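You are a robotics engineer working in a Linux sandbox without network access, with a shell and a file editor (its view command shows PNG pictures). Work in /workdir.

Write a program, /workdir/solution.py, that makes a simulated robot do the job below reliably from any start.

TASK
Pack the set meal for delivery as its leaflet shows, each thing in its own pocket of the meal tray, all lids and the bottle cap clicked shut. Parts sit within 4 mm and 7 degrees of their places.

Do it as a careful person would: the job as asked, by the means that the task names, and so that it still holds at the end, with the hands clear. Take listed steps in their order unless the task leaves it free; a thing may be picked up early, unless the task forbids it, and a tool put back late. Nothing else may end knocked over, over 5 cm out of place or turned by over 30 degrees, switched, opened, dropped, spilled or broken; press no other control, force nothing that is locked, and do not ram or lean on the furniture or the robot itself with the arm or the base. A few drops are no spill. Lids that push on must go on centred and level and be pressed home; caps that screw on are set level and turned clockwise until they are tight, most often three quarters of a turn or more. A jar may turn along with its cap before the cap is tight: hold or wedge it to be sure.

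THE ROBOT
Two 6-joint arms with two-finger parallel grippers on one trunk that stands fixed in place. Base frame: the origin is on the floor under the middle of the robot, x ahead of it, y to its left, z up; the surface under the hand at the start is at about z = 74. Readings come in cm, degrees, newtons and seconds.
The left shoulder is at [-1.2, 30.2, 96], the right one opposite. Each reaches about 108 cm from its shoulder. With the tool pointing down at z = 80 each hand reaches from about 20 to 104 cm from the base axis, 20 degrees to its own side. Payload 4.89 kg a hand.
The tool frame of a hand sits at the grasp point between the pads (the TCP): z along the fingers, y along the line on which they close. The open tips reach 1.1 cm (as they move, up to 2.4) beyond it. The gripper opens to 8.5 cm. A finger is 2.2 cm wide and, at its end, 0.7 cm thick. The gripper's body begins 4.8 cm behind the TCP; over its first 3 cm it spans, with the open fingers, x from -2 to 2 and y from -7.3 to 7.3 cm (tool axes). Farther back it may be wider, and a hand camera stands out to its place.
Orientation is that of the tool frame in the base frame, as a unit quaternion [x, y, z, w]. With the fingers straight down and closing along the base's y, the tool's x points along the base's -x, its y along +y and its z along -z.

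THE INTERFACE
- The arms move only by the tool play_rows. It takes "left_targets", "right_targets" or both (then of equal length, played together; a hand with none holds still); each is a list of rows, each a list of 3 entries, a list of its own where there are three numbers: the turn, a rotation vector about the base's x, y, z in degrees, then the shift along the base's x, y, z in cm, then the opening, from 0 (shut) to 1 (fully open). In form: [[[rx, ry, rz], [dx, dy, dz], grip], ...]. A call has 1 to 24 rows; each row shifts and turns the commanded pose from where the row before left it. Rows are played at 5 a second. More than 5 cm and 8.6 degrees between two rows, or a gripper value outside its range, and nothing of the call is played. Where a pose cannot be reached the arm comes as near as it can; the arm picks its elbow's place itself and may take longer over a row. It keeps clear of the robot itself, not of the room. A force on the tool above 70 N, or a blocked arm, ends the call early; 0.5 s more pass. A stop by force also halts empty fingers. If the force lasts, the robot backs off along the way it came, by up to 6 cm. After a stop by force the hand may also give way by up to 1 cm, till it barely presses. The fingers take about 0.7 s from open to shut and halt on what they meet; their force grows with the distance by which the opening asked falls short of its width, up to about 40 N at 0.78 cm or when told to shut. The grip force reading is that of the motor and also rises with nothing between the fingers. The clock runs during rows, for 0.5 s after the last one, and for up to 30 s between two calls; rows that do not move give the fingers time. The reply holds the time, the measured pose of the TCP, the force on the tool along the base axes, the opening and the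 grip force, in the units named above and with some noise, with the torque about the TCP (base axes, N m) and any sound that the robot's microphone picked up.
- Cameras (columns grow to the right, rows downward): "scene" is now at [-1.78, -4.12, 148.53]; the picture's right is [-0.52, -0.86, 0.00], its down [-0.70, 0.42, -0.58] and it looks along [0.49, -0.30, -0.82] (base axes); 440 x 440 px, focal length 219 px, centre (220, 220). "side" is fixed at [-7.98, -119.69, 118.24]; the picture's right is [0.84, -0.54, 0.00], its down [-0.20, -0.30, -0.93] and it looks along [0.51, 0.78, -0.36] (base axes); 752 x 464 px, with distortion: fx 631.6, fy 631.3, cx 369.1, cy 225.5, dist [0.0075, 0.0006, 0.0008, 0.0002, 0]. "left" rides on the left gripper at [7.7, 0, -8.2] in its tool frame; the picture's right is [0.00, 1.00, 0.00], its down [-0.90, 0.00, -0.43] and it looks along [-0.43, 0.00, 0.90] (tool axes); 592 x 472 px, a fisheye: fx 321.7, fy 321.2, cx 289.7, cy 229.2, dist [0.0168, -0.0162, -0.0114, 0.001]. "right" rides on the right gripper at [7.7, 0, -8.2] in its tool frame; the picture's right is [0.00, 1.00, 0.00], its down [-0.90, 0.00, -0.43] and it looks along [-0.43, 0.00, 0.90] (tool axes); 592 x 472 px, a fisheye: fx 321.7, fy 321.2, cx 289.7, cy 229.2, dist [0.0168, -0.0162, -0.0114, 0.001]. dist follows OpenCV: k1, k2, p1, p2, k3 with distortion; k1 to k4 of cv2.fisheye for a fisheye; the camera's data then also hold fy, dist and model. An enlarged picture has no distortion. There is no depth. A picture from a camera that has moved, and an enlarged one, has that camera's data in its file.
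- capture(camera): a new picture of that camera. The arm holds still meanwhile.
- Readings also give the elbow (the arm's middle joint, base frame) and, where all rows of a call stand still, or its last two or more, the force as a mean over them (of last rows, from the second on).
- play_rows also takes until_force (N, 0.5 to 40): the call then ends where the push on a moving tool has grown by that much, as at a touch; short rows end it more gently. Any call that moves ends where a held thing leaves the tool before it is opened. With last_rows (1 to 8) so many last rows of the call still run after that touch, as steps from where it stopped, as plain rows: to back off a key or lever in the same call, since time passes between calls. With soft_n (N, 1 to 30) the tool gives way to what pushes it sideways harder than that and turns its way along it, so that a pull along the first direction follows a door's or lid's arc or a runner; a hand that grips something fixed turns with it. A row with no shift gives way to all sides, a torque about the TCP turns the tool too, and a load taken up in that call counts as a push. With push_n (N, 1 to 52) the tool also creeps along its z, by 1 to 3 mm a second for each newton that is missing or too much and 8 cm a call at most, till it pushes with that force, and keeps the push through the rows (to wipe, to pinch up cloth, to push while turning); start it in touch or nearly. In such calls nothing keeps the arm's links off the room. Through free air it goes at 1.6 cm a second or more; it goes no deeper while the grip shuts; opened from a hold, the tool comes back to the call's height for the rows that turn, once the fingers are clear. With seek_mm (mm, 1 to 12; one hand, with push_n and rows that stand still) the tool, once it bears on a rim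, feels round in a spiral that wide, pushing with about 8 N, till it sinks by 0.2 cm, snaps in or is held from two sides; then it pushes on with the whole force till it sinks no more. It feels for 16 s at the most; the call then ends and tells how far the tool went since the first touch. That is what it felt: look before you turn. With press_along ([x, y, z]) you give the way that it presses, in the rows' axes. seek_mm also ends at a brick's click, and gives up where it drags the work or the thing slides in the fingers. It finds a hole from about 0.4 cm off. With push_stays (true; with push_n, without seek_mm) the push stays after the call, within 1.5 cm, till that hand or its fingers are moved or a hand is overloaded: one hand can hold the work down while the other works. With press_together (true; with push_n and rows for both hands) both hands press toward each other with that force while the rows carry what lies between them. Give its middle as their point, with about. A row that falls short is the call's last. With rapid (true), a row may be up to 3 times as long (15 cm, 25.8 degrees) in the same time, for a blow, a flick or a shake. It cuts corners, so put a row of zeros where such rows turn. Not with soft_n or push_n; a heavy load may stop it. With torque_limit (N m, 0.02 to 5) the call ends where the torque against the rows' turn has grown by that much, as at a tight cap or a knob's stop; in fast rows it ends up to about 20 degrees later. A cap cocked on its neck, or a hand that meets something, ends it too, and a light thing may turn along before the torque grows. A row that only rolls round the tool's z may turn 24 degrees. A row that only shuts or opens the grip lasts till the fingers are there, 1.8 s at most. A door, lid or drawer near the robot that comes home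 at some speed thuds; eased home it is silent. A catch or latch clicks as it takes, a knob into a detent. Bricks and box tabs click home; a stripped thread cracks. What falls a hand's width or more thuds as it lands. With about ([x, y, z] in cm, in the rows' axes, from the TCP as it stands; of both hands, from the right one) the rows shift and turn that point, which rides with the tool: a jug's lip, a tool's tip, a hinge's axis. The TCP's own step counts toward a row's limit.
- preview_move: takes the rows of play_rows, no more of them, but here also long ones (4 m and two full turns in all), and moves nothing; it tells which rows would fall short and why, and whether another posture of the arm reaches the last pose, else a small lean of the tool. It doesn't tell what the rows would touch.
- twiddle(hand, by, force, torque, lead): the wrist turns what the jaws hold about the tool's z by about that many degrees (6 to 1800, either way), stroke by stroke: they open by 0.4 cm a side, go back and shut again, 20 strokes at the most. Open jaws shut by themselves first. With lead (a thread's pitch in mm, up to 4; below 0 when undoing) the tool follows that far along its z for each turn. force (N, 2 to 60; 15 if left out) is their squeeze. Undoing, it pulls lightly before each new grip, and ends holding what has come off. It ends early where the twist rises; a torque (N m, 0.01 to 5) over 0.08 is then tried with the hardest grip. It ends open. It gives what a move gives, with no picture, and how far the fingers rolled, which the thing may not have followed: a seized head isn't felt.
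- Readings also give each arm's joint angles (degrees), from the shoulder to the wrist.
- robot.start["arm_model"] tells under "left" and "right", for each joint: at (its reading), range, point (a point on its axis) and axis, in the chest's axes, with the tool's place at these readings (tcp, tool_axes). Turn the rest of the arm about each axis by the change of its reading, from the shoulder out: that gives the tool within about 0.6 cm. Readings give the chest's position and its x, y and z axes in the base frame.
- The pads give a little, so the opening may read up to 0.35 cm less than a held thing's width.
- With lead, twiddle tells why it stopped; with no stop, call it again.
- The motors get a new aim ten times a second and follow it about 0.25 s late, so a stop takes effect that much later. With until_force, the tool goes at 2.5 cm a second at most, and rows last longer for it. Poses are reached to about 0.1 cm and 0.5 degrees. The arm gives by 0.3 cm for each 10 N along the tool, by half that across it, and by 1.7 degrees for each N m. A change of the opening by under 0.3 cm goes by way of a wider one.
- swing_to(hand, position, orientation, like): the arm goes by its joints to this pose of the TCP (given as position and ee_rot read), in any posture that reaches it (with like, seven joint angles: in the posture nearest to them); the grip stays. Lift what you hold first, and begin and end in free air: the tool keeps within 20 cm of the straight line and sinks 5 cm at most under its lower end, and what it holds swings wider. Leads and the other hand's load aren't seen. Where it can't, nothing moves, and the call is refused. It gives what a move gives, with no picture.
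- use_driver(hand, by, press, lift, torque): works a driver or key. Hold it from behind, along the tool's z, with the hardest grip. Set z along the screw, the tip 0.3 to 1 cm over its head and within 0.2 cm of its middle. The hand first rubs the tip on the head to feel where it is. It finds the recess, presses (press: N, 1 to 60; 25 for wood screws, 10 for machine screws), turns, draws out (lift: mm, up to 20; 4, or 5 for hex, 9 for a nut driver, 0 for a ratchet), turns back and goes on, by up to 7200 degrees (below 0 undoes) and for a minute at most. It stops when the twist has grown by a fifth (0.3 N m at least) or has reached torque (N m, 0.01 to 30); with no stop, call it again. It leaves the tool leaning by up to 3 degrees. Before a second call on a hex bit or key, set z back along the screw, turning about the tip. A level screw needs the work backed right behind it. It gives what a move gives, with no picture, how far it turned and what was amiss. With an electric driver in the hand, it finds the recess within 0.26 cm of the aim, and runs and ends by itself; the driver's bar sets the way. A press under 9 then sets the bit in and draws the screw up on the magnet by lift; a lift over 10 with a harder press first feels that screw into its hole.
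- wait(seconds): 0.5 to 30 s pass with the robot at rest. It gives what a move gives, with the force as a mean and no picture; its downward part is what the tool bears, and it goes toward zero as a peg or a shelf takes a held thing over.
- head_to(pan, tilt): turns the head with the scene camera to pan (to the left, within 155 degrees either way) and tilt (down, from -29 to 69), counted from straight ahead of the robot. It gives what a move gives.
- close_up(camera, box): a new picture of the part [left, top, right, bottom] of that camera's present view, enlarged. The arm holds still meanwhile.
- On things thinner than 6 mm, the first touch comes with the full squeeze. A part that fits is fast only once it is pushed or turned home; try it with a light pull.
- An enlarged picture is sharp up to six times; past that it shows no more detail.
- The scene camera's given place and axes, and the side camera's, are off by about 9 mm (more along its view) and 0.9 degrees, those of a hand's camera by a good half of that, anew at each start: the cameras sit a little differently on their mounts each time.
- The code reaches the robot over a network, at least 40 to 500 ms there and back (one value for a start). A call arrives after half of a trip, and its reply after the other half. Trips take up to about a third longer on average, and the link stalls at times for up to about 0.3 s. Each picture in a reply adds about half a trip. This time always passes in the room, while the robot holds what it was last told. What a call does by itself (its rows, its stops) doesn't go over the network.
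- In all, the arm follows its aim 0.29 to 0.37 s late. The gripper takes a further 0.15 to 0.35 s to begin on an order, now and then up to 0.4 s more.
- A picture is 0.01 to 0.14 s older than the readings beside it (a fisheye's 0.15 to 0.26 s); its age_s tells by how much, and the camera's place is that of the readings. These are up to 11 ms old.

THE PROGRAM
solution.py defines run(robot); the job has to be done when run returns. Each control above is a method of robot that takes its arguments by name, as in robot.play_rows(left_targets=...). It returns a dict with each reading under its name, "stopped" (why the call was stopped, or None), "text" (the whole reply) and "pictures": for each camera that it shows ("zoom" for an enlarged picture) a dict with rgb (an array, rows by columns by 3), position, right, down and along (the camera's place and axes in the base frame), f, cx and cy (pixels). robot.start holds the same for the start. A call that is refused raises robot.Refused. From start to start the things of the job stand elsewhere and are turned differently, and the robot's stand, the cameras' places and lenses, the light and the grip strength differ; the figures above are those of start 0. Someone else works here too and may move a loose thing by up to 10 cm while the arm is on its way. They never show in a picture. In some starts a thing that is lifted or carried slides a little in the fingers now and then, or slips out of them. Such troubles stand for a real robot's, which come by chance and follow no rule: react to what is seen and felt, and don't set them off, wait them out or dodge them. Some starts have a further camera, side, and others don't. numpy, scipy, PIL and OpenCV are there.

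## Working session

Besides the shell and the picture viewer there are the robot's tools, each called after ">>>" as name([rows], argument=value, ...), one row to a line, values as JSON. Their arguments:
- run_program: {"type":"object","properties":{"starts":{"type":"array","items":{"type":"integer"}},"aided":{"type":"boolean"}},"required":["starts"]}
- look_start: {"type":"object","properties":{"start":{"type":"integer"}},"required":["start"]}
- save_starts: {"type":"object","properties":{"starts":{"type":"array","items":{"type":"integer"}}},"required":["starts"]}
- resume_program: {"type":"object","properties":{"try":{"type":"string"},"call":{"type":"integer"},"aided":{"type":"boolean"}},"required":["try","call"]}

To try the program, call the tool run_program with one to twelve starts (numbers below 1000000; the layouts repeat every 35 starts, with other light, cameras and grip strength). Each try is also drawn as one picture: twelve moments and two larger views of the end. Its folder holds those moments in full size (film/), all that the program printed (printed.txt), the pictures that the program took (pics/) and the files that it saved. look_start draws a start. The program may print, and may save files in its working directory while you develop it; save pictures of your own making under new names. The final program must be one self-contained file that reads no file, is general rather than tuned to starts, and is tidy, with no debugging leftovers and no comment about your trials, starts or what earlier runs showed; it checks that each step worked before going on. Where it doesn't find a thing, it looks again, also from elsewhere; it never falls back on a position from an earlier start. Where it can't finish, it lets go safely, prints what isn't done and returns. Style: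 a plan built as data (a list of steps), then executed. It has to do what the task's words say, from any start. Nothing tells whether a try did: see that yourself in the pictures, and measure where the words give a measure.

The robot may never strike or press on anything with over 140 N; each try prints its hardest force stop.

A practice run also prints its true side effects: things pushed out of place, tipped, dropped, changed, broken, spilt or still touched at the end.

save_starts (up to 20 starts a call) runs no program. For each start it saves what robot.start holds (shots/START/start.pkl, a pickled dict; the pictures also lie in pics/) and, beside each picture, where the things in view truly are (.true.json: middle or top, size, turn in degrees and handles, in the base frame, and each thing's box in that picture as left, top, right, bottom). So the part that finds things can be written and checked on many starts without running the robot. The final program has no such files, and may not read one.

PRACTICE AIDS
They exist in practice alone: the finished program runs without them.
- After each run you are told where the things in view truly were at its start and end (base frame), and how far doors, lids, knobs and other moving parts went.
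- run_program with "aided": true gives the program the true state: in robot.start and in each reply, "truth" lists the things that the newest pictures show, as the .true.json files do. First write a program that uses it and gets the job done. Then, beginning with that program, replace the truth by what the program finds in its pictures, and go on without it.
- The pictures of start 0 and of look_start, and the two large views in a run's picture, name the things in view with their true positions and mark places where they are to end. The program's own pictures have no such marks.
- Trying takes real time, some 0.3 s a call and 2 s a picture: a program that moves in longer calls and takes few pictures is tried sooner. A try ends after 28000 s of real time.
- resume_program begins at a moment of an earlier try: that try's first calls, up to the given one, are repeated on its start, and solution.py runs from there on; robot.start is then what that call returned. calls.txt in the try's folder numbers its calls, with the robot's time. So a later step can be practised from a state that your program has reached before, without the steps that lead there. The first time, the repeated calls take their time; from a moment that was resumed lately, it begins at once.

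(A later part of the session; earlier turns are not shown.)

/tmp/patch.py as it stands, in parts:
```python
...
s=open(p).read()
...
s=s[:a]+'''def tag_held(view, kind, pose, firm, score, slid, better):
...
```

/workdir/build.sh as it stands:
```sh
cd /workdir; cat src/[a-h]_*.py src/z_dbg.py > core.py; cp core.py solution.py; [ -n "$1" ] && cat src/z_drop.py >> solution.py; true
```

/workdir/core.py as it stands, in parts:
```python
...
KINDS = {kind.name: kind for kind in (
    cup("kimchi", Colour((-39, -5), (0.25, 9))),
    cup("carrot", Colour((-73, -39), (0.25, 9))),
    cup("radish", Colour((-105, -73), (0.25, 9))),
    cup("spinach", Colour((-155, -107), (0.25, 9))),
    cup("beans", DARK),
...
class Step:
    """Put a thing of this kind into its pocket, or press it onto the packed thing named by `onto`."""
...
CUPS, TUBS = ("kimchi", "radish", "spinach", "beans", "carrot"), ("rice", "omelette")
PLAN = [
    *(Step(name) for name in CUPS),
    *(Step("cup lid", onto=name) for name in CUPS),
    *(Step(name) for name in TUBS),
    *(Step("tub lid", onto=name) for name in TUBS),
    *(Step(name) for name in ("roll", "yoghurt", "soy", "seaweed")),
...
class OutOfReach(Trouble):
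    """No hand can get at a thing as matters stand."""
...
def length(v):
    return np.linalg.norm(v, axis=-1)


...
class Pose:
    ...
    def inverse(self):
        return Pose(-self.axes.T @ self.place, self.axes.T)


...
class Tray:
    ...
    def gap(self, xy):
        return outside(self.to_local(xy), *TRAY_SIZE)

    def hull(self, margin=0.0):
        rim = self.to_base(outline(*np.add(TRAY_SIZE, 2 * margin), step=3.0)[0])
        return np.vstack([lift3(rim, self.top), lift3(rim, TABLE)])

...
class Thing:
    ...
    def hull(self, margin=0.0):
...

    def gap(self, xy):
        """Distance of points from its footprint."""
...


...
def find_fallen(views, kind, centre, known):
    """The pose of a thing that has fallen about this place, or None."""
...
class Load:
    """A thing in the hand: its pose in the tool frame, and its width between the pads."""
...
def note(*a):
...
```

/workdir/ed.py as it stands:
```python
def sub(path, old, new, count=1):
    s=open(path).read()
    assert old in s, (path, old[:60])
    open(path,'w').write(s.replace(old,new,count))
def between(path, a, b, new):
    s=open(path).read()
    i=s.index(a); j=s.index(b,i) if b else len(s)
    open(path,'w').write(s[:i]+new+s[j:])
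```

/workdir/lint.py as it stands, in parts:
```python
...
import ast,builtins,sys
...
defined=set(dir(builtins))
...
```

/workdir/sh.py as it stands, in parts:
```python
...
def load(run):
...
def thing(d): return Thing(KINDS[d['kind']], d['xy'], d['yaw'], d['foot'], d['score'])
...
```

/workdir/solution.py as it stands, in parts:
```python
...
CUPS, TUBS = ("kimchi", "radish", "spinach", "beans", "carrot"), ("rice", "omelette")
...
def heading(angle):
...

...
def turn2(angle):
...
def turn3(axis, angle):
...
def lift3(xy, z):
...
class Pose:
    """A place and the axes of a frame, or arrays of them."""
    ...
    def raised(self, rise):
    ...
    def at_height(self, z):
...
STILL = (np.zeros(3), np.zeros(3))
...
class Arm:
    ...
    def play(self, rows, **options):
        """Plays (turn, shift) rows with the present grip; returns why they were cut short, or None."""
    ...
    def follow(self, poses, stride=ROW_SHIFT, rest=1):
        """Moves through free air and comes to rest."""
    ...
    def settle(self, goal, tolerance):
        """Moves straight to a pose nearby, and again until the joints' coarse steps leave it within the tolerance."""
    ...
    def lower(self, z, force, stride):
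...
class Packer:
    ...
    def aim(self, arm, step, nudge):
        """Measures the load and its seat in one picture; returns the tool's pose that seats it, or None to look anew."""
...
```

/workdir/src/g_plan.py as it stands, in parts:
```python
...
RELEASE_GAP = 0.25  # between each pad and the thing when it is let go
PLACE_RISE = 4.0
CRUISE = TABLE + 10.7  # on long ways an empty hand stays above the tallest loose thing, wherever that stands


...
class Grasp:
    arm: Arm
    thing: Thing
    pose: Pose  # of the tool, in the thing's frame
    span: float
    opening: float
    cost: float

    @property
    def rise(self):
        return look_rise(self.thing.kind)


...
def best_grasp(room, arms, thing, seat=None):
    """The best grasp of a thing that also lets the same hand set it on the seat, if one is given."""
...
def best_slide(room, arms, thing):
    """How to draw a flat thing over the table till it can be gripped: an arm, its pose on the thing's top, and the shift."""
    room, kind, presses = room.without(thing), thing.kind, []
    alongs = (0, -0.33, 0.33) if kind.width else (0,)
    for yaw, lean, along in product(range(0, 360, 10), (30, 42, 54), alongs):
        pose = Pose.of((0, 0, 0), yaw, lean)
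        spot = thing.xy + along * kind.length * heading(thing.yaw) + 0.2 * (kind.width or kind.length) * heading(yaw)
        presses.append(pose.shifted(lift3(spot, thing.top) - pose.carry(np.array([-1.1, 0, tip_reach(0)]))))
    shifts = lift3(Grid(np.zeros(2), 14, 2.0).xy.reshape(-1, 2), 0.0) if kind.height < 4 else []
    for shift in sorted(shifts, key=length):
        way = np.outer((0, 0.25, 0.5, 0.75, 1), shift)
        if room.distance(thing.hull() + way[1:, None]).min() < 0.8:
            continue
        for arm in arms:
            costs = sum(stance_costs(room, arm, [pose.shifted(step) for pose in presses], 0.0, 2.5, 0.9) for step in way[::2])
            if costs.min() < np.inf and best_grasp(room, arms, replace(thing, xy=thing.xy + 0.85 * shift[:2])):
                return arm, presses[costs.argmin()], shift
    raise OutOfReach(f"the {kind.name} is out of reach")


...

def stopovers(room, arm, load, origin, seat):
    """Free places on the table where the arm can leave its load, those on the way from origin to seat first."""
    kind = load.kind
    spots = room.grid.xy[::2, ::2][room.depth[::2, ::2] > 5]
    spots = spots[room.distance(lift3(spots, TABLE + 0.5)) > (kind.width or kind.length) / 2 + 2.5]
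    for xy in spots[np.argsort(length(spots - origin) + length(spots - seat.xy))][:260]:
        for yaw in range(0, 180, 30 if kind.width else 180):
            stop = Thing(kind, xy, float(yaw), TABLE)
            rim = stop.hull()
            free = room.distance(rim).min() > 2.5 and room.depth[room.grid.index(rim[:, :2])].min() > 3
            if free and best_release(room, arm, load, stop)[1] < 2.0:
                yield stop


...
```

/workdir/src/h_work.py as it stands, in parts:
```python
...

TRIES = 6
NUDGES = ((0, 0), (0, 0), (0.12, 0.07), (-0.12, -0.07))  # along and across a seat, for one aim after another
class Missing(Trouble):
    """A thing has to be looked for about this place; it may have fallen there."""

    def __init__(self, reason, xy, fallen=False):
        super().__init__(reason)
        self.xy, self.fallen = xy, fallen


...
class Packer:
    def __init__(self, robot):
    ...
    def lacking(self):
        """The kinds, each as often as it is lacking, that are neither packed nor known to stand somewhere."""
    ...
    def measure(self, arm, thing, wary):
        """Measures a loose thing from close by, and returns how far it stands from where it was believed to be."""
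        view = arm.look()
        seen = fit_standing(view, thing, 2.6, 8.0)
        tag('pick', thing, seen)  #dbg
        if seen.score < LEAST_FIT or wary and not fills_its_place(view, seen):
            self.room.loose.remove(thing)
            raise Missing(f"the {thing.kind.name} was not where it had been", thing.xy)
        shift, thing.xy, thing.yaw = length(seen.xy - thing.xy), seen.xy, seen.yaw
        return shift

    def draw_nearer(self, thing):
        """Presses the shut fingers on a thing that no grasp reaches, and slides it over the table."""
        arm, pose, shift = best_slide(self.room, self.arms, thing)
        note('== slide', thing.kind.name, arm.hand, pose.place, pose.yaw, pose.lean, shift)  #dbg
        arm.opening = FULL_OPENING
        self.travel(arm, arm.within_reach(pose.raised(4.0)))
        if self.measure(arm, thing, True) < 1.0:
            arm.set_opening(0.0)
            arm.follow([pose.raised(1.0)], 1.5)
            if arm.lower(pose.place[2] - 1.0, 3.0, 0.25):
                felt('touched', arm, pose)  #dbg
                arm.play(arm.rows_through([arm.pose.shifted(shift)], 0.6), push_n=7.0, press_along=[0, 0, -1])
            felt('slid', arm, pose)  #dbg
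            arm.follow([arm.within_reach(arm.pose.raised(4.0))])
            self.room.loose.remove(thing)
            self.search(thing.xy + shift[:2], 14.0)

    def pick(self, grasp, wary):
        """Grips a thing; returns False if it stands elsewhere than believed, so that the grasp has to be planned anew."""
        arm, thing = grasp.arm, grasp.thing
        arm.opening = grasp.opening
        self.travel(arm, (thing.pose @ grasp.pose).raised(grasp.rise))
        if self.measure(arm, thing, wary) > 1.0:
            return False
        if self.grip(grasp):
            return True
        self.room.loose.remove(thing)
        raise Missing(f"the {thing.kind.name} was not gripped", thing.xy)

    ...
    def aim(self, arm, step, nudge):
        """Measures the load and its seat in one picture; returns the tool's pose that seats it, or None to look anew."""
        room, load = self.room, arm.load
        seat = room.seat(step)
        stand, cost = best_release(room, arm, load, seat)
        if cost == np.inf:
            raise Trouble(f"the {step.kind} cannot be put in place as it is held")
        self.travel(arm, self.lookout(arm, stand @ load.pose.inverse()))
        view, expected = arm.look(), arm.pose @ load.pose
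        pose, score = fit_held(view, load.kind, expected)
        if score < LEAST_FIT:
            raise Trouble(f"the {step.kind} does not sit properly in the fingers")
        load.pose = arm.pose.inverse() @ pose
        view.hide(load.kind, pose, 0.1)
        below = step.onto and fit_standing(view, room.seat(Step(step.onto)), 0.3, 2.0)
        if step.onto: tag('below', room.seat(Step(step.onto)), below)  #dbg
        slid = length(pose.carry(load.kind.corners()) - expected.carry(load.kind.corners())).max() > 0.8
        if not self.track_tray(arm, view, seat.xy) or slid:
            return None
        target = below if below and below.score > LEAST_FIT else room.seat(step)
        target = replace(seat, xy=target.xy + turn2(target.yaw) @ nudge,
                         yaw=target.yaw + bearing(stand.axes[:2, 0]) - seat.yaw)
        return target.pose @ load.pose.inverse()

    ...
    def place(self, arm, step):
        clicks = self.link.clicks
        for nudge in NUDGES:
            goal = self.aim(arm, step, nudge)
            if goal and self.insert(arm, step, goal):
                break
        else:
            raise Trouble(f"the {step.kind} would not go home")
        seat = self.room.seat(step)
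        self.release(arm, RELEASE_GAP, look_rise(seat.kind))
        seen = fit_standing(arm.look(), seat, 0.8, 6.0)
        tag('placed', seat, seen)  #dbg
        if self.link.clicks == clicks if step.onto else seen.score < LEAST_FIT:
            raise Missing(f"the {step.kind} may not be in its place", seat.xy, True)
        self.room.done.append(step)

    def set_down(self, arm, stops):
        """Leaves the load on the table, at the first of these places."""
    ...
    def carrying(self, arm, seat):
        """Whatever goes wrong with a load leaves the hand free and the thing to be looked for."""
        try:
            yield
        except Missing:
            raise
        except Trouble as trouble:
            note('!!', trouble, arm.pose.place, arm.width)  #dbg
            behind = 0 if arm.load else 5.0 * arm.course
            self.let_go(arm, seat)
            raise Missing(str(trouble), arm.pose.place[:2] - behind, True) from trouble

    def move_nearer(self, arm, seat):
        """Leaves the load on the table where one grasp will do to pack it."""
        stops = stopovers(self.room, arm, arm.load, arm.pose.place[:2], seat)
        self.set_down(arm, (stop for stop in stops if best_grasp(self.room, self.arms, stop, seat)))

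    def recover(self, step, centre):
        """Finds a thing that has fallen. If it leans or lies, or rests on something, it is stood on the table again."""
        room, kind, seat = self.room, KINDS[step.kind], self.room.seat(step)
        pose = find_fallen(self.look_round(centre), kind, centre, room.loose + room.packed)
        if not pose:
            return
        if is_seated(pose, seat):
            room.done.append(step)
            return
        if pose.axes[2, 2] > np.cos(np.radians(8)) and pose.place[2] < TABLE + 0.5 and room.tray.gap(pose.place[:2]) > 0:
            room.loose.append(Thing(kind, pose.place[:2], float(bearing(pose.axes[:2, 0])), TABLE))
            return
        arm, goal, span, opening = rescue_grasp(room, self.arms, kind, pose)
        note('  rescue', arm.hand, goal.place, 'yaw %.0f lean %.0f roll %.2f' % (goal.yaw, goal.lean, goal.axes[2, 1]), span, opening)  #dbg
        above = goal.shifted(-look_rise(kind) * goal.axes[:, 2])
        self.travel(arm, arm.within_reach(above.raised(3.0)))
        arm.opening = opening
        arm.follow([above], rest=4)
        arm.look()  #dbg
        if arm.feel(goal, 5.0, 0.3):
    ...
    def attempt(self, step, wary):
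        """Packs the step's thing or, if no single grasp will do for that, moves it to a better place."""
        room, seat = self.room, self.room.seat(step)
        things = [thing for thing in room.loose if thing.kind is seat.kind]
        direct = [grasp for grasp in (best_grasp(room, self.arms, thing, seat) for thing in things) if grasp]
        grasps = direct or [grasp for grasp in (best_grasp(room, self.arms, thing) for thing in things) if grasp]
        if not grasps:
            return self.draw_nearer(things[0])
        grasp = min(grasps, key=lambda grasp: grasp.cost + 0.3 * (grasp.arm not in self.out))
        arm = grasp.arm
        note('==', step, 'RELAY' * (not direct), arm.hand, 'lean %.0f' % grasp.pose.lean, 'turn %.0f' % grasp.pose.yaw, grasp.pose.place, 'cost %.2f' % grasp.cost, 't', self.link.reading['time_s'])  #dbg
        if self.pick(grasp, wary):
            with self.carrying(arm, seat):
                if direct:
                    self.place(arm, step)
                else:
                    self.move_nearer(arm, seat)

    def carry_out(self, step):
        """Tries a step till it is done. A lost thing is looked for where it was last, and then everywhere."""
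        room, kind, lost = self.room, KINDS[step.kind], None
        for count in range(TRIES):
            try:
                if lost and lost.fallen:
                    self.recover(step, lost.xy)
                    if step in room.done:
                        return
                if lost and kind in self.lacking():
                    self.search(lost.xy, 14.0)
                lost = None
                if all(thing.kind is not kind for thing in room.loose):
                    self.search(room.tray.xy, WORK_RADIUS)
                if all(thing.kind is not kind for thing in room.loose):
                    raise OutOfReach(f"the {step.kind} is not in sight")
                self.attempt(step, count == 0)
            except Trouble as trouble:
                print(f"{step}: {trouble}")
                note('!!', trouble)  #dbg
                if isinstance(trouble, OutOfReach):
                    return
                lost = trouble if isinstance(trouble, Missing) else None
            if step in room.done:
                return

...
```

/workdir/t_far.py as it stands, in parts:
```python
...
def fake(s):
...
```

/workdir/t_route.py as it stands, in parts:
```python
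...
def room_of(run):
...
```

```bash
cd /workdir && cat > /tmp/e1.py <<'E'
from ed import *
W='src/h_work.py'
sub(W,'TRIES = 6','TRIES = 10')
sub(W,'''    def __init__(self, reason, xy, fallen=False):
        super().__init__(reason)
        self.xy, self.fallen = xy, fallen''','''    def __init__(self, reason, kind, xy, fallen=False):
        super().__init__(reason)
        self.kind, self.xy, self.fallen = kind, xy, fallen''')
sub(W,'was not where it had been", thing.xy)','was not where it had been", thing.kind, thing.xy)')
sub(W,'was not gripped", thing.xy)','was not gripped", thing.kind, thing.xy)')
sub(W,'may not be in its place", seat.xy, True)','may not be in its place", seat.kind, seat.xy, True)')
sub(W,'raise Missing(str(trouble), arm.pose.place[:2] - behind, True)','raise Missing(str(trouble), seat.kind, arm.pose.place[:2] - behind, True)')
sub(W,'''    def draw_nearer(self, thing):
        """Presses the shut fingers on a thing that no grasp reaches, and slides it over the table."""
        arm, pose, shift = best_slide(self.room, self.arms, thing)
''','''    def slide(self, thing, arm, pose, shift):
        """Presses the shut fingers on a thing and draws it over the table."""
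''')
between(W,'    def move_nearer(','    def recover(','''    def move_nearer(self, arm, seat, shunned=None):
        """Leaves the load on the table where one grasp will do to pack it, and away from a place that is to be shunned."""
        stops = stopovers(self.room, arm, arm.load, arm.pose.place[:2], seat, shunned)
        self.set_down(arm, (stop for stop in stops if best_grasp(self.room, self.arms, stop, seat)))

    def make_way(self, thing):
        """Slides a thing that no grasp reaches to where one does or, failing that, takes its nearest neighbour away."""
        room = self.room
        slide = best_slide(room, self.arms, thing)
        if slide:
            return self.slide(thing, *slide)
        gaps = {other: other.gap(thing.hull()[:, :2]).min() for other in room.loose if other is not thing}
        for other in sorted(gaps, key=gaps.get):
            grasp = gaps[other] < NEIGHBOURHOOD and best_grasp(room, self.arms, other)
            if grasp:
                seat = room.seat(room.steps_for(other.kind)[0])
                note('== clear', other.kind.name, 'from', thing.kind.name)  #dbg
                if self.pick(grasp, False):
                    with self.carrying(grasp.arm, seat):
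                        self.move_nearer(grasp.arm, seat, shunned=thing)
                return
        raise OutOfReach(f"the {thing.kind.name} is out of reach")

''')
sub(W,'''    def recover(self, step, centre):''','''    def recover(self, kind, centre):''')
sub(W,'''        room, kind, seat = self.room, KINDS[step.kind], self.room.seat(step)
        pose = find_fallen(''','''        room, step = self.room, self.room.steps_for(kind)[0]
        seat = room.seat(step)
        pose = find_fallen(''')
sub(W,'return self.draw_nearer(things[0])','return self.make_way(things[0])')
sub(W,'self.recover(step, lost.xy)','self.recover(lost.kind, lost.xy)')
sub(W,'if lost and kind in self.lacking():','if lost and lost.kind in self.lacking():')
G='src/g_plan.py'
sub(G,'''    raise OutOfReach(f"the {kind.name} is out of reach")
''','''    return None
''')
sub(G,'def stopovers(room, arm, load, origin, seat):','def stopovers(room, arm, load, origin, seat, shunned=None):')
sub(G,'''> (kind.width or kind.length) / 2 + 2.5]
''','''> (kind.width or kind.length) / 2 + 2.5]
    if shunned:
        spots = spots[shunned.gap(spots) > NEIGHBOURHOOD + kind.length / 2]
''')
sub(G,'PLACE_RISE = 4.0\n','PLACE_RISE = 4.0\nNEIGHBOURHOOD = 16.0  # what stands this near to a thing may be in the way of getting at it\n')
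sub('src/f_room.py','''    @property
    def packed(self):''','''    def steps_for(self, kind):
        """The steps still to do with things of this kind, those that can be done now first."""
        steps = [step for step in PLAN if step.kind == kind.name and step not in self.done]
        return sorted(steps, key=lambda step: bool(step.onto) and Step(step.onto) not in self.done)

    @property
    def packed(self):''')
E
python /tmp/e1.py && sh build.sh && python lint.py && cat > t_far7.py <<'E'
from t_route import *
R,V,r=room_of('020_start115'); A=list(fake(10).values())
for a in A: a.calibrated=r['cal'].get(a.hand)
R.done=PLAN[:10]; R.loose=[t for t in R.loose if t.kind.name not in CUPS+('cup lid',)]
t=[t for t in R.loose if t.kind.name=='rice'][0]
for k in range(4):
    t0=time.time(); x=best_slide(R,A,t); print(x and (x[0].hand,x[1].place,x[1].yaw,x[1].lean,x[2]), time.time()-t0)
    if x: break
    gaps={o:o.gap(t.hull()[:,:2]).min() for o in R.loose if o is not t}
    o=min(gaps,key=gaps.get); g=best_grasp(R,A,o); seat=R.seat(R.steps_for(o.kind)[0]); R.loose.remove(o)
    t0=time.time(); stop=next(s for s in stopovers(R,g.arm,Load(o.kind,g.pose.inverse(),g.span),o.xy,seat,t) if best_grasp(R,A,s,seat))
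    print(o.kind.name,gaps[o],g.arm.hand,stop.xy,stop.yaw,time.time()-t0); R.loose.append(stop)
E
OPENBLAS_NUM_THREADS=1 python t_far7.py
```

```text
undefined set()
unused []
None 6.3369715213775635
cutlery 5.150501162942055 right [54.9 23.6] 60.0 0.22130656242370605
('left', array([101.9,   6.6,  80.1]), -160.0, 53.99999999999999, array([-14.,  -2.,   0.])) 22.035852432250977
```

```bash
cd /workdir && cat > src/z_lid.py <<'E'


# practice only
_wt, _insert = Packer.work_through, Packer.insert
def work_through(self, plan):
    _wt(self, [s for s in PLAN if s.kind in TUBS + ('tub lid',)])
    self.room.done[:] = list(PLAN)
Packer.work_through = work_through
TESTS = dict(n=0, seen=set())
def insert(self, arm, step, goal):
    if step.kind != 'tub lid' or step in TESTS['seen']: return _insert(self, arm, step, goal)
    TESTS['seen'].add(step)
    kind, clicks = arm.load.kind, self.link.clicks
    for off in [(0, .22, 0), (.22, 0, 0), (0, -.22, 0), (-.22, 0, 0), (.17, .17, 0), (0, 0, 2.0), (-.17, .17, 0)]:
        g = self.aim(arm, step, off[:2])
        if not g: continue
        g = Pose(g.place, turn3('z', off[2]) @ g.axes); floor = g.place[2]
        hover = g.raised(kind.sink + 0.3)
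        arm.follow([g.at_height(arm.pose.place[2]), hover], 2.0, 0); arm.settle(hover, 0.05)
        arm.lower(floor + 0.45, 4.0, 0.25)
        s0 = arm.pose.place[2] - floor; t0 = self.link.reading['time_s']; how = '-'
        if s0 > 0.55:
            how = 'AB'[TESTS['n'] % 2]; TESTS['n'] += 1
            if how == 'A':
                arm.play([STILL] * 2, push_n=3.5, seek_mm=3.0, press_along=[0, 0, -1])
            else:
                turns = np.arange(0, 1081, 36)
                path = heading(turns) * (0.04 + 0.28 * turns / 1080)[:, None]
                for part in np.array_split(np.diff(path, axis=0, prepend=0 * path[:1]), 8):
                    arm.play([(np.zeros(3), lift3(d, 0.0)) for d in part], push_n=3.5, press_along=[0, 0, -1])
                    if arm.pose.place[2] - floor < 0.5: break
        d = arm.pose.place - g.place
        note('TEST', off, 's0 %.2f' % s0, how, 'moved', d[:2] @ turn2(self.room.tray.yaw), 'short %.2f' % d[2], 'dt %.1f' % (self.link.reading['time_s'] - t0), 'F', arm.force, 'click', self.link.clicks - clicks)
        if self.link.clicks > clicks: return True
        arm.follow([arm.pose.at_height(floor + kind.sink + 1.0)], 1.0, 0)
    return False
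Packer.insert = insert
E
sh build.sh; cat src/z_lid.py >> solution.py
```

```text
(no output)
```

>>> run_program(starts=[150,108,109,113], aided=true)

```text
start 150: the program ran to its end; ended at 916 s after 373 calls; force stops 0; side effects: none; picture: runs/021_start150/film.png
truly, at the start (base frame, cm): meal tray middle [65.4, 7.1, 74.8], turned 44.0 degrees; kimchi cup middle [62.1, 42.4, 75.9], turned -97.0 degrees; pickled radish cup middle [40.1, 7.0, 75.9], turned 121.0 degrees; spinach cup middle [54.9, 50.1, 75.9], turned 31.0 degrees; braised bean cup middle [46.8, 18.0, 75.9], turned -58.0 degrees; carrot salad cup middle [37.1, 15.7, 75.9], turned -42.0 degrees; rice tub middle [105.4, 4.4, 75.9], turned -64.0 degrees; rolled omelette tub middle [90.0, -28.0, 75.9], turned 144.0 degrees; foil rice roll middle [76.0, -21.8, 75.9], turned 60.0 degrees; yoghurt drink middle [44.4, 43.6, 77.7], turned -163.0 degrees; soy sauce bottle middle [30.5, 18.6, 76.5], turned -77.0 degrees; seaweed packet middle [85.1, -35.0, 76.2], turned -83.0 degrees; cutlery box middle [97.8, -3.5, 75.1], turned -40.0 degrees; round lid middle [55.9, 22.8, 74.5], turned -50.0 degrees; round lid middle [63.3, 31.3, 74.5], turned 123.0 degrees; round lid middle [53.7, 34.6, 74.5], turned -78.0 degrees
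truly, at the end (base frame, cm): meal tray middle [66.0, 7.5, 74.8], turned 45.0 degrees; kimchi cup middle [62.1, 42.4, 75.9], turned -97.0 degrees; pickled radish cup middle [40.1, 7.0, 75.9], turned 121.0 degrees; spinach cup middle [54.9, 50.1, 75.9], turned 31.0 degrees; braised bean cup middle [46.8, 18.0, 75.9], turned -58.0 degrees; carrot salad cup middle [37.1, 15.7, 75.9], turned -42.0 degrees; rice tub middle [58.7, 2.2, 76.3], turned 45.0 degrees; rolled omelette tub middle [66.9, 10.3, 76.3], turned -135.0 degrees; foil rice roll middle [76.0, -21.8, 75.9], turned 60.0 degrees; yoghurt drink middle [44.4, 43.6, 77.7], turned -163.0 degrees; soy sauce bottle middle [30.5, 18.6, 76.5], turned -77.0 degrees; seaweed packet middle [85.1, -35.0, 76.2], turned -83.0 degrees; cutlery box middle [46.8, 38.3, 75.1], turned 30.0 degrees; round lid middle [55.9, 22.8, 74.5], turned -50.0 degrees; round lid middle [63.3, 31.3, 74.5], turned 123.0 degrees; round lid middle [53.7, 34.6, 74.5], turned -78.0 degrees
rice into its pocket: there is no free place for the cutlery
rice into its pocket: there is no free place for the cutlery
rice into its pocket: the cutlery was not gripped
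tub lid onto omelette: the tub lid would not go home
The meal is packed.
real 1525 s cpu 107 s, 75 pictures, 298 calls troubles 7

start 108: the program ran to its end; ended at 342 s after 175 calls; force stops 0; side effects: none; picture: runs/021_start108/film.png
truly, at the start (base frame, cm): meal tray middle [48.9, -49.3, 74.8], turned -90.0 degrees; kimchi cup middle [64.7, -8.8, 75.9], turned 168.0 degrees; pickled radish cup middle [29.3, -35.5, 75.9], turned 129.0 degrees; spinach cup middle [38.5, -18.0, 75.9], turned 150.0 degrees; braised bean cup middle [38.4, -27.9, 75.9], turned -168.0 degrees; carrot salad cup middle [31.2, -26.1, 75.9], turned 0.0 degrees; rice tub middle [52.6, -71.8, 75.9], turned -79.0 degrees; rolled omelette tub middle [42.7, -85.3, 75.9], turned 87.0 degrees; foil rice roll middle [28.5, -66.5, 75.9], turned -75.0 degrees; yoghurt drink middle [39.5, -7.8, 77.7], turned -155.0 degrees; soy sauce bottle middle [28.2, -47.5, 76.5], turned 162.0 degrees; seaweed packet middle [33.4, -80.9, 76.2], turned 86.0 degrees; cutlery box middle [75.8, -78.0, 75.1], turned 30.0 degrees; round lid middle [47.4, -28.8, 74.5], turned -73.0 degrees; round lid middle [61.8, -28.2, 74.5], turned -103.0 degrees; round lid middle [61.6, -18.6, 74.5], turned 114.0 degrees
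truly, at the end (base frame, cm): meal tray middle [48.9, -49.6, 74.8], turned -91.0 degrees; kimchi cup middle [64.7, -8.8, 75.9], turned 168.0 degrees; pickled radish cup middle [29.3, -35.5, 75.9], turned 129.0 degrees; spinach cup middle [38.5, -18.0, 75.9], turned 150.0 degrees; braised bean cup middle [38.4, -27.9, 75.9], turned -168.0 degrees; carrot salad cup middle [31.2, -26.1, 75.9], turned 0.0 degrees; rice tub middle [50.5, -40.8, 76.3], turned -92.0 degrees; rolled omelette tub middle [50.1, -52.3, 76.3], turned 89.0 degrees; foil rice roll middle [28.5, -66.5, 75.9], turned -75.0 degrees; yoghurt drink middle [39.5, -7.8, 77.7], turned -155.0 degrees; soy sauce bottle middle [28.2, -47.5, 76.5], turned 162.0 degrees; seaweed packet middle [33.4, -80.9, 76.2], turned 86.0 degrees; cutlery box middle [75.8, -78.0, 75.1], turned 30.0 degrees; round lid middle [47.4, -28.8, 74.5], turned -73.0 degrees; round lid middle [61.8, -28.2, 74.5], turned -103.0 degrees; round lid middle [61.6, -18.6, 74.5], turned 114.0 degrees
The meal is packed.
real 609 s cpu 29 s, 36 pictures, 139 calls troubles 0

start 109: the program ran to its end; ended at 377 s after 151 calls; force stops 0; side effects: none; picture: runs/021_start109/film.png
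truly, at the start (base frame, cm): meal tray middle [73.9, -4.0, 74.8], turned -95.0 degrees; kimchi cup middle [65.7, 26.3, 75.9], turned -90.0 degrees; pickled radish cup middle [53.4, 7.8, 75.9], turned -88.0 degrees; spinach cup middle [55.6, 35.5, 75.9], turned 46.0 degrees; braised bean cup middle [64.8, 17.7, 75.9], turned -95.0 degrees; carrot salad cup middle [56.9, 21.6, 75.9], turned 120.0 degrees; rice tub middle [76.0, -29.4, 75.9], turned -88.0 degrees; rolled omelette tub middle [100.0, -33.6, 75.9], turned -147.0 degrees; foil rice roll middle [56.7, -32.8, 75.9], turned -105.0 degrees; yoghurt drink middle [91.2, 30.9, 77.7], turned -42.0 degrees; soy sauce bottle middle [57.4, 28.2, 76.5], turned -179.0 degrees; seaweed packet middle [65.3, -41.6, 76.2], turned -122.0 degrees; cutlery box middle [85.4, -33.2, 75.1], turned -100.0 degrees; round lid middle [74.5, 22.8, 74.5], turned 48.0 degrees; round lid middle [84.9, 16.7, 74.5], turned 89.0 degrees; round lid middle [83.4, 28.6, 74.5], turned -81.0 degrees
truly, at the end (base frame, cm): meal tray middle [74.1, -4.0, 74.8], turned -95.0 degrees; kimchi cup middle [65.7, 26.3, 75.9], turned -90.0 degrees; pickled radish cup middle [53.4, 7.8, 75.9], turned -88.0 degrees; spinach cup middle [55.6, 35.5, 75.9], turned 46.0 degrees; braised bean cup middle [64.8, 17.7, 75.9], turned -95.0 degrees; carrot salad cup middle [56.9, 21.6, 75.9], turned 120.0 degrees; rice tub middle [76.0, 4.8, 76.3], turned 85.0 degrees; rolled omelette tub middle [75.3, -6.7, 76.3], turned 85.0 degrees; foil rice roll middle [56.7, -32.8, 75.9], turned -105.0 degrees; yoghurt drink middle [91.2, 30.9, 77.7], turned -42.0 degrees; soy sauce bottle middle [57.4, 28.2, 76.5], turned -179.0 degrees; seaweed packet middle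 [65.3, -41.6, 76.2], turned -122.0 degrees; cutlery box middle [85.4, -33.2, 75.1], turned -100.0 degrees; round lid middle [74.5, 22.8, 74.5], turned 48.0 degrees; round lid middle [84.9, 16.7, 74.5], turned 89.0 degrees; round lid middle [83.4, 28.6, 74.5], turned -81.0 degrees
The meal is packed.
real 572 s cpu 26 s, 36 pictures, 115 calls troubles 0

start 113: the program ran to its end; ended at 602 s after 281 calls; force stops 0; side effects: none; picture: runs/021_start113/film.png
truly, at the start (base frame, cm): meal tray middle [46.4, -43.0, 74.8], turned -86.0 degrees; kimchi cup middle [41.2, -13.3, 75.9], turned -86.0 degrees; pickled radish cup middle [30.7, -21.4, 75.9], turned 112.0 degrees; spinach cup middle [49.9, -13.9, 75.9], turned -97.0 degrees; braised bean cup middle [39.0, -21.3, 75.9], turned 86.0 degrees; carrot salad cup middle [31.7, -11.1, 75.9], turned -97.0 degrees; rice tub middle [49.4, -66.4, 75.9], turned -86.0 degrees; rolled omelette tub middle [39.7, -82.8, 75.9], turned -91.0 degrees; foil rice roll middle [31.8, -67.5, 75.9], turned 57.0 degrees; yoghurt drink middle [67.6, -10.7, 77.7], turned -45.0 degrees; soy sauce bottle middle [34.0, -4.2, 76.5], turned 135.0 degrees; seaweed packet middle [29.3, -49.5, 76.2], turned 0.0 degrees; cutlery box middle [60.6, -77.8, 75.1], turned 95.0 degrees; round lid middle [53.7, -21.9, 74.5], turned -103.0 degrees; round lid middle [75.4, -13.1, 74.5], turned 79.0 degrees; round lid middle [63.8, -19.7, 74.5], turned -107.0 degrees
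truly, at the end (base frame, cm): meal tray middle [47.0, -43.7, 74.8], turned -86.0 degrees; kimchi cup middle [41.2, -13.3, 75.9], turned -86.0 degrees; pickled radish cup middle [30.7, -21.4, 75.9], turned 112.0 degrees; spinach cup middle [49.9, -13.9, 75.9], turned -97.0 degrees; braised bean cup middle [39.0, -21.3, 75.9], turned 86.0 degrees; carrot salad cup middle [31.7, -11.1, 75.9], turned -97.0 degrees; rice tub middle [47.8, -34.6, 76.3], turned -85.0 degrees; rolled omelette tub middle [48.7, -46.3, 76.3], turned -86.0 degrees; foil rice roll middle [31.8, -67.5, 75.9], turned 57.0 degrees; yoghurt drink middle [67.6, -10.7, 77.7], turned -45.0 degrees; soy sauce bottle middle [34.0, -4.2, 76.5], turned 135.0 degrees; seaweed packet middle [29.3, -49.5, 76.2], turned 0.0 degrees; cutlery box middle [60.6, -77.8, 75.1], turned 95.0 degrees; round lid middle [53.7, -21.9, 74.5], turned -103.0 degrees; round lid middle [75.4, -13.1, 74.5], turned 79.0 degrees; round lid middle [63.8, -19.7, 74.5], turned -107.0 degrees
rice into its pocket: the rice was not where it had been
tub lid onto rice: the tub lid would not go home
The meal is packed.
real 1074 s cpu 44 s, 53 pictures, 228 calls troubles 3
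```

```bash
cd /workdir && for r in runs/021_*; do echo "## $r"; grep -E '^TEST|^!!|^== |lowered' $r/log.txt | sed 's/ F \[.*click/ click/' | cut -c1-110; done; grep -h -A0 '^     >' runs/021_start108/log.txt | cut -c1-260 | tail -8
```

```text
## runs/021_start108
== rice into its pocket  right lean 0 turn -180 [0.   0.   3.85] cost 0.76 t 75.2
  lowered [0.08 0.01 0.01] yaw -0.03 clicks 0
== omelette into its pocket  right lean 0 turn -180 [0.   0.   3.85] cost 0.74 t 117.5
  lowered [ 0.01 -0.03  0.07] yaw 0.12 clicks 0
== tub lid onto rice  right lean 0 turn -180 [0.   0.   2.06] cost 0.66 t 145.8
TEST (0, 0.22, 0) s0 0.78 A moved [0.22 0.06] short 0.76 dt 17.3 click 0
TEST (0.22, 0, 0) s0 0.54 - moved [-0.07  0.09] short 0.54 dt 0.0 click 0
TEST (0, -0.22, 0) s0 0.83 B moved [0.05 0.31] short 0.76 dt 11.9 click 0
TEST (-0.22, 0, 0) s0 0.79 A moved [0.26 0.18] short 0.01 dt 10.8 click 1
== tub lid onto omelette  right lean 0 turn -180 [0.   0.   2.06] cost 0.80 t 238.3
TEST (0, 0.22, 0) s0 0.91 B moved [-0.03  0.32] short 0.85 dt 11.9 click 0
TEST (0.22, 0, 0) s0 0.73 A moved [-0.01  0.24] short 0.65 dt 17.3 click 0
TEST (0, -0.22, 0) s0 0.87 B moved [ 0.22 -0.13] short 0.19 dt 10.5 click 0
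TEST (-0.22, 0, 0) s0 0.73 A moved [ 0.14 -0.02] short -0.07 dt 5.1 click 1
## runs/021_start109
== rice into its pocket  right lean 0 turn -180 [0.   0.   3.85] cost 1.01 t 150.6
  lowered [ 0.06 -0.05  0.01] yaw -0.20 clicks 0
== omelette into its pocket  right lean 15 turn -180 [-0.18  0.    4.06] cost 2.26 t 209.2
  lowered [0.13 0.01 0.02] yaw -0.10 clicks 0
== tub lid onto rice  right lean 0 turn -180 [0.   0.   2.06] cost 0.97 t 251.9
TEST (0, 0.22, 0) s0 0.82 A moved [ 0.02 -0.32] short -0.01 dt 8.0 click 1
== tub lid onto omelette  right lean 8 turn -180 [-0.13 -0.    2.2 ] cost 1.76 t 298.6
TEST (0, 0.22, 0) s0 0.74 B moved [0.06 0.28] short 0.74 dt 14.1 click 0
TEST (0.22, 0, 0) s0 0.78 A moved [-0.3  0.1] short -0.04 dt 6.9 click 1
## runs/021_start113
== rice into its pocket  right lean 0 turn -180 [0.   0.   3.85] cost 0.73 t 82.9
!! the rice was not where it had been
== rice into its pocket  right lean 0 turn -180 [0.   0.   3.85] cost 0.78 t 126.2
  lowered [ 0.1  -0.05  0.02] yaw 0.26 clicks 0
== omelette into its pocket  right lean 0 turn -180 [0.   0.   3.85] cost 0.71 t 158.1
  lowered [-0.04  0.09  0.01] yaw 0.20 clicks 0
== tub lid onto rice  right lean 0 turn -180 [0.   0.   2.06] cost 0.85 t 189.4
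TEST (0, 0.22, 0) s0 0.92 A moved [-0.09 -0.14] short 0.87 dt 17.4 click 0
TEST (0.22, 0, 0) s0 0.90 B moved [0.09 0.25] short 0.23 dt 13.0 click 0
TEST (0, -0.22, 0) s0 0.80 A moved [-0.35  0.31] short 0.64 dt 17.2 click 0
TEST (-0.22, 0, 0) s0 0.77 B moved [-0.3  -0.01] short 0.18 dt 9.9 click 0
TEST (0.17, 0.17, 0) s0 0.80 A moved [-0.12 -0.06] short 0.77 dt 17.4 click 0
TEST (0, 0, 2.0) s0 0.85 B moved [0.1  0.22] short 0.84 dt 13.0 click 0
TEST (-0.17, 0.17, 0) s0 0.84 A moved [ 0.01 -0.18] short 0.76 dt 17.4 click 0
  lowered [0.01 0.07 0.73] yaw 0.09 clicks 0
  lowered [-0.02  0.02  0.79] yaw 0.16 clicks 0
  lowered [0.02 0.05 0.78] yaw -0.02 clicks 0
!! the tub lid would not go home [ 47.59 -34.56  81.17] 5.89
!! the tub lid would not go home
== tub lid onto rice  right lean 0 turn 0 [0.   0.   2.06] cost 0.75 t 436.6
  lowered [-0.01  0.03  0.74] yaw 0.32 clicks 0
  lowered [0.09 0.1  0.08] yaw 0.13 clicks 1
== tub lid onto omelette  right lean 8 turn -180 [-0.13  0.    2.2 ] cost 1.10 t 494.4
TEST (0, 0.22, 0) s0 0.79 B moved [0.14 0.21] short 0.76 dt 13.0 click 0
TEST (0.22, 0, 0) s0 0.80 A moved [-0.07 -0.08] short 0.76 dt 17.4 click 0
TEST (0, -0.22, 0) s0 0.80 B moved [0.11 0.23] short 0.74 dt 13.0 click 0
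TEST (-0.22, 0, 0) s0 0.82 A moved [0.32 0.03] short 0.00 dt 5.3 click 1
## runs/021_start150
== clear cutlery from rice
!! there is no free place for the cutlery [97.16 -3.2  78.  ] 2.4
!! there is no free place for the cutlery
== clear cutlery from rice
!! there is no free place for the cutlery [96.19 -3.36 77.87] 2.42
!! there is no free place for the cutlery
== clear cutlery from rice
!! the cutlery was not gripped
== clear cutlery from rice
== slide rice left [101.7    6.61  80.11] -160.0 54.0 [-14.  -2.   0.]
== rice into its pocket RELAY right lean 30 turn -204 [-0.38  0.17  4.13] cost 7.14 t 450.3
== rice into its pocket  right lean 30 turn 0 [0.41 0.   4.13] cost 3.04 t 491.0
  lowered [-0.02  0.02  0.03] yaw -0.00 clicks 0
== omelette into its pocket  right lean 0 turn -180 [0.   0.   3.85] cost 0.95 t 518.6
  lowered [ 0.01 -0.14  0.03] yaw 0.10 clicks 0
== tub lid onto rice  right lean 0 turn -180 [0.   0.   2.06] cost 0.99 t 546.1
TEST (0, 0.22, 0) s0 0.78 A moved [0.18 0.08] short 0.77 dt 17.4 click 0
TEST (0.22, 0, 0) s0 0.79 B moved [ 0.2  -0.21] short 0.72 dt 12.7 click 0
TEST (0, -0.22, 0) s0 0.77 A moved [0.29 0.11] short 0.71 dt 17.5 click 0
TEST (-0.22, 0, 0) s0 0.82 B moved [ 0.15 -0.04] short 0.50 dt 4.8 click 0
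TEST (0.17, 0.17, 0) s0 0.81 A moved [-0.1 -0.1] short 0.02 dt 5.1 click 1
== tub lid onto omelette  right lean 30 turn 0 [1.47 0.   2.36] cost 4.56 t 662.3
TEST (0, 0.22, 0) s0 0.79 B moved [ 0.24 -0.27] short 0.72 dt 12.6 click 0
TEST (0.22, 0, 0) s0 0.79 A moved [0.25 0.04] short 0.75 dt 17.5 click 0
TEST (0, -0.22, 0) s0 0.79 B moved [ 0.04 -0.2 ] short 0.77 dt 12.6 click 0
TEST (-0.22, 0, 0) s0 0.73 A moved [ 0.14 -0.09] short 0.17 dt 4.1 click 0
TEST (0.17, 0.17, 0) s0 0.80 B moved [ 0.18 -0.19] short 0.74 dt 12.7 click 0
TEST (0, 0, 2.0) s0 0.78 A moved [0.27 0.04] short 0.78 dt 17.4 click 0
TEST (-0.17, 0.17, 0) s0 0.77 B moved [-0.13  0.15] short 0.10 dt 6.4 click 0
  lowered [-0.04  0.07  0.8 ] yaw -0.17 clicks 1
  lowered [-0.02  0.02  0.7 ] yaw -0.00 clicks 1
  lowered [-0.02  0.03  0.71] yaw -0.14 clicks 1
!! the tub lid would not go home [65.86  9.15 81.61] 5.88
!! the tub lid would not go home
== tub lid onto omelette  right lean 0 turn -180 [0.   0.   2.06] cost 0.91 t 874.4
  lowered [0.12 0.03 0.  ] yaw -0.04 clicks 2
     > 187.1  ['the right tool went since the first touch: [0.05, -0.23, 0.0]']
--
     > 234.9 stopped in row 2 (right hand): it sank and bears again, or is held from two sides ['the right tool went since the first touch: [0.18, -0.28, -0.75]', 'heard: snap']
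--
     > 301.1  ['the right tool went since the first touch: [0.23, 0.03, -0.06]']
--
     > 333.4 stopped in row 2 (right hand): it sank and bears again, or is held from two sides ['the right tool went since the first touch: [-0.04, -0.21, -0.77]', 'heard: snap']
```

```bash
cd /workdir && awk '/^== clear/{p=1} /^== omelette/{p=0} p' runs/021_start150/log.txt | cut -c1-170 | head -48
```

```text
== clear cutlery from rice
  pick #19 [97.86 -3.44] [-0.14  0.16] -1.07 fit 0.75 | truth [-0.06 -0.06] 0.1 tilt 0 z 74.0
  gripped 2.4 2.4 [0.13 0.17 0.85] [ 0.16  0.12 -0.08]
!! there is no free place for the cutlery [97.16 -3.2  78.  ] 2.4
  set down at [96.9 -3.7] 150.0
!! there is no free place for the cutlery
  fallen #24 cutlery about [96.29 -3.4 ] [(0.85, 0.8, [96.9, -3.7, 75.0], 0), (0.81, 0.8, [96.9, -3.7, 75.0], 0)] None
      truth [([96.8, -3.8, 75.1], 0, -31.0)]
== clear cutlery from rice
  pick #25 [96.89 -3.74] [ 0.01 -0.03] -0.08 fit 0.75 | truth [-0.09 -0.06] 0.1 tilt 0 z 74.0
  gripped 2.42 2.4 [-0.14  0.11  0.11] [ 0.02  0.03 -0.03]
!! there is no free place for the cutlery [96.19 -3.36 77.87] 2.42
  set down at [94.9 -1.7] 150.0
!! there is no free place for the cutlery
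  fallen #30 cutlery about [94.14 -1.34] [(0.85, 0.77, [94.9, -1.8, 75.0], 1), (0.78, 0.77, [94.9, -1.8, 75.0], 1)] None
      truth [([94.8, -1.8, 75.1], 0, -30.0)]
== clear cutlery from rice
  pick #31 [94.87 -1.77] [ 0.   -0.03] -0.01 fit 0.75 | truth [-0.07 -0.03] -0.2 tilt 0 z 74.0
!! the cutlery was not gripped
spotted [('spinach', [54.7, 50.4], 0.92), ('carrot', [37.0, 15.7], 0.9), ('radish', [40.2, 7.2], 0.9), ('omelette', [90.2, -27.8], 0.89), ('kimchi', [62.0, 42.7], 0.89), 
== clear cutlery from rice
  pick #35 [101.8   -7.73] [-0.08  0.04] 1.27 fit 0.75 | truth [-0.1  -0.07] -0.3 tilt 0 z 74.0
  gripped 2.39 2.4 [-0.08  0.08  0.16] [-0.01  0.05  0.01]
  set down at [46.9 38.3] 30.0
== slide rice left [101.7    6.61  80.11] -160.0 54.0 [-14.  -2.   0.]
  pick #36 [105.47   4.48] [0.22 0.08] 1.93 fit 0.65 | truth [-0.07 -0.08] 0.1 tilt 0 z 74.0
  touched [ 0.03  0.02 -0.03] yaw 0.05 F [0.2 0.3 1. ] T [0.01, 0.01, 0.01] clicks 0
  slid [-13.81  -1.89  -0.04] yaw 0.04 F [1.9 0.6 5. ] T [0.02, -0.14, -0.03] clicks 0
spotted [('spinach', [54.7, 50.4], 0.92), ('carrot', [37.0, 15.7], 0.9), ('radish', [40.2, 7.2], 0.9), ('omelette', [90.2, -27.8], 0.89), ('kimchi', [62.0, 42.7], 0.89), 
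== rice into its pocket RELAY right lean 30 turn -204 [-0.38  0.17  4.13] cost 7.14 t 450.3
  pick #40 [91.7   2.55] [-0.02  0.07] 2.14 fit 0.78 | truth [-0.1  -0.05] -0.1 tilt 0 z 74.0
     > 475.6 stopped in row 1 (right hand): the held thing left the tool []
  gripped 5.37 5.2 [0.06 0.05 0.82] [-0.06  0.07  0.04]
  set down at [90.9  2.3] 150.0
== rice into its pocket  right lean 30 turn 0 [0.41 0.   4.13] cost 3.04 t 491.0
  pick #41 [91.22  2.1 ] [ 0.32 -0.2 ] 3.73 fit 0.72 | truth [-0.02 -0.  ] 0.3 tilt 0 z 74.0
  gripped 5.2 5.2 [0.14 0.07 0.05] [-0.04 -0.04 -0.01]
  held #42 [ 0.11 -0.01  0.06  0.08  0.   -0.13] 0.56 slid [ 0.08 -0.01  0.07  0.07 -0.7  -0.13] 0.59 w 5.2 
      truth held [0.17 0.07 0.15] tilt 0
  tray [-0.01  0.03] 0.08 0.77 117
  hover [-0.03  0.03  1.5 ] yaw 0.12 F [ 0.2 -0.2 -1.5] T [0.0, -0.02, -0.01] clicks 0
  lowered [-0.02  0.02  0.03] yaw -0.00 F [-0.2 -0.4  0.1] T [-0.04, 0.07, -0.02] clicks 0
  placed #43 [58.04  1.93] [-0.05  0.05] -0.07 fit 0.73 | truth [-0.04 -0.03] -0.1 tilt 0 z 74.4
```

```bash
cd /workdir && cat > /tmp/e2.py <<'E'
from ed import *
W='src/h_work.py'
between(W,'    def move_nearer(','    def recover(','''    def move_nearer(self, arm, seat):
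        """Leaves the load on the table where one grasp will do to pack it."""
        stops = stopovers(self.room, arm, arm.load, arm.pose.place[:2], seat)
        self.set_down(arm, (stop for stop in stops if best_grasp(self.room, self.arms, stop, seat)))

    def make_way(self, thing):
        """Slides a thing that no grasp reaches to where one does or, failing that, takes its nearest neighbour away."""
        room, rim = self.room, thing.hull()[:, :2]
        slide = best_slide(room, self.arms, thing)
        if slide:
            return self.slide(thing, *slide)
        near = [other for other in room.loose if other is not thing and other.gap(rim).min() < NEIGHBOURHOOD]
        grasps = (best_grasp(room, self.arms, other) for other in sorted(near, key=lambda other: other.gap(rim).min()))
        grasp = next(filter(None, grasps), None)
        if not grasp:
            raise OutOfReach(f"the {thing.kind.name} is out of reach")
        arm, seat = grasp.arm, room.seat(room.steps_for(grasp.thing.kind)[0])
        note('== clear', seat.kind.name, 'from', thing.kind.name)  #dbg
        if self.pick(grasp, False):
            with self.carrying(arm, seat):
                stops = stopovers(room, arm, arm.load, grasp.thing.xy, seat)
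                self.set_down(arm, (stop for stop in stops if stop.gap(rim).min() > NEIGHBOURHOOD))

''')
G='src/g_plan.py'
sub(G,'def stopovers(room, arm, load, origin, seat, shunned=None):','def stopovers(room, arm, load, origin, seat):')
sub(G,'''    if shunned:
        spots = spots[shunned.gap(spots) > NEIGHBOURHOOD + kind.length / 2]
''','')
sub(G,'length(spots - seat.xy))][:260]','length(spots - seat.xy))][:500]')
sub(G,'np.argsort(length(spots - origin) + length','np.argsort(1.2 * length(spots - origin) + length')
E
python /tmp/e2.py && sh build.sh && python lint.py && cat > t_far7.py <<'E'
from t_route import *
R,V,r=room_of('020_start115'); A=list(fake(10).values())
for a in A: a.calibrated=r['cal'].get(a.hand)
R.done=PLAN[:10]; R.loose=[t for t in R.loose if t.kind.name not in CUPS+('cup lid',)]
t=[t for t in R.loose if t.kind.name=='rice'][0]; rim=t.hull()[:,:2]
for k in range(3):
    gaps={o:o.gap(t.hull()[:,:2]).min() for o in R.loose if o is not t}
    o=min(gaps,key=gaps.get); g=best_grasp(R,A,o); seat=R.seat(R.steps_for(o.kind)[0]); R.loose.remove(o)
    t0=time.time(); stop=next(s for s in stopovers(R,g.arm,Load(o.kind,g.pose.inverse(),g.span),o.xy,seat) if s.gap(rim).min()>NEIGHBOURHOOD)
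    print(o.kind.name,gaps[o],g.arm.hand,stop.xy,stop.yaw,time.time()-t0); R.loose.append(stop)
E
OPENBLAS_NUM_THREADS=1 python t_far7.py
```

```text
undefined set()
unused []
cutlery 5.150501162942055 right [54.9 23.6] 60.0 0.9736545085906982
tub lid 12.315907322794772 right [ 96.9 -18.4] 150.0 0.052178382873535156
tub lid 13.342582517327239 right [84.9 -6.4] 120.0 0.010159730911254883
```

```bash
cd /workdir && for r in runs/0{09,10,11,12,13,14,15,17,18,19,20}_*; do [ -f $r/log.txt ] || continue; awk -v r=$(basename $r) '/^  pick/{p=$0; sub(/^  pick #[0-9]+ /,"",p); sub(/\].*/,"]",p)} /^!!.*slipped.*\]/{s=$0; sub(/!! the /,"",s); sub(/slipped out of the fingers/,"",s); printf "%s %s from %s", r, s, p; w=1; next} w&&/^      truth \[/{printf " ->%s", substr($0,12,48)} w&&/^==/{print ""; w=0}' $r/log.txt; done; ls runs | cut -c1-3 | uniq -c | tr '\n' ' '
```

```text
014_start1 omelette  [ 45.43 -21.92  80.17] from [ 45.41 -21.99]014_start16 rice  [73.71 -6.56 86.09] from [ 86.37 -15.85]
014_start16 yoghurt  [61.19 27.33 87.73] from [61.75 45.67]
014_start16 cutlery  [ 95.34 -11.14  86.06] from [102.9  -11.05]
014_start9 yoghurt  [91.45 18.24 88.04] from [100.1   24.52]015_start0 seaweed  [ 42.38 -51.62  82.35] 0.0 from [ 34.18 -76.81]
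015_start16 tub lid  [ 91.78 -26.12  77.67] 0.0 from [100.49 -26.27]
015_start2 yoghurt  [71.08 26.55 80.56] 0.0 from [83.92 34.84]
015_start9 cup lid  [72.35 19.74 78.33] 0.0 from [75.5  38.92]
020_start76 yoghurt  [ 56.53 -19.3   80.73] 0.01 from [74.3  -1.13] -> [([62.2, -13.6, 77.7], 0, 151.0)]
020_start78 radish  [ 51.79 -39.12  81.47] 0.02 from [ 30.77 -21.53] -> [([43.2, -37.7, 77.5], 0, 84.0)]
      1 003       1 004       1 005       1 006       1 007       3 008       2 009       8 010       2 011       2 012       1 013       6 014       6 015       6 016       1 017       6 018       2 019       6 020       4 021 
```

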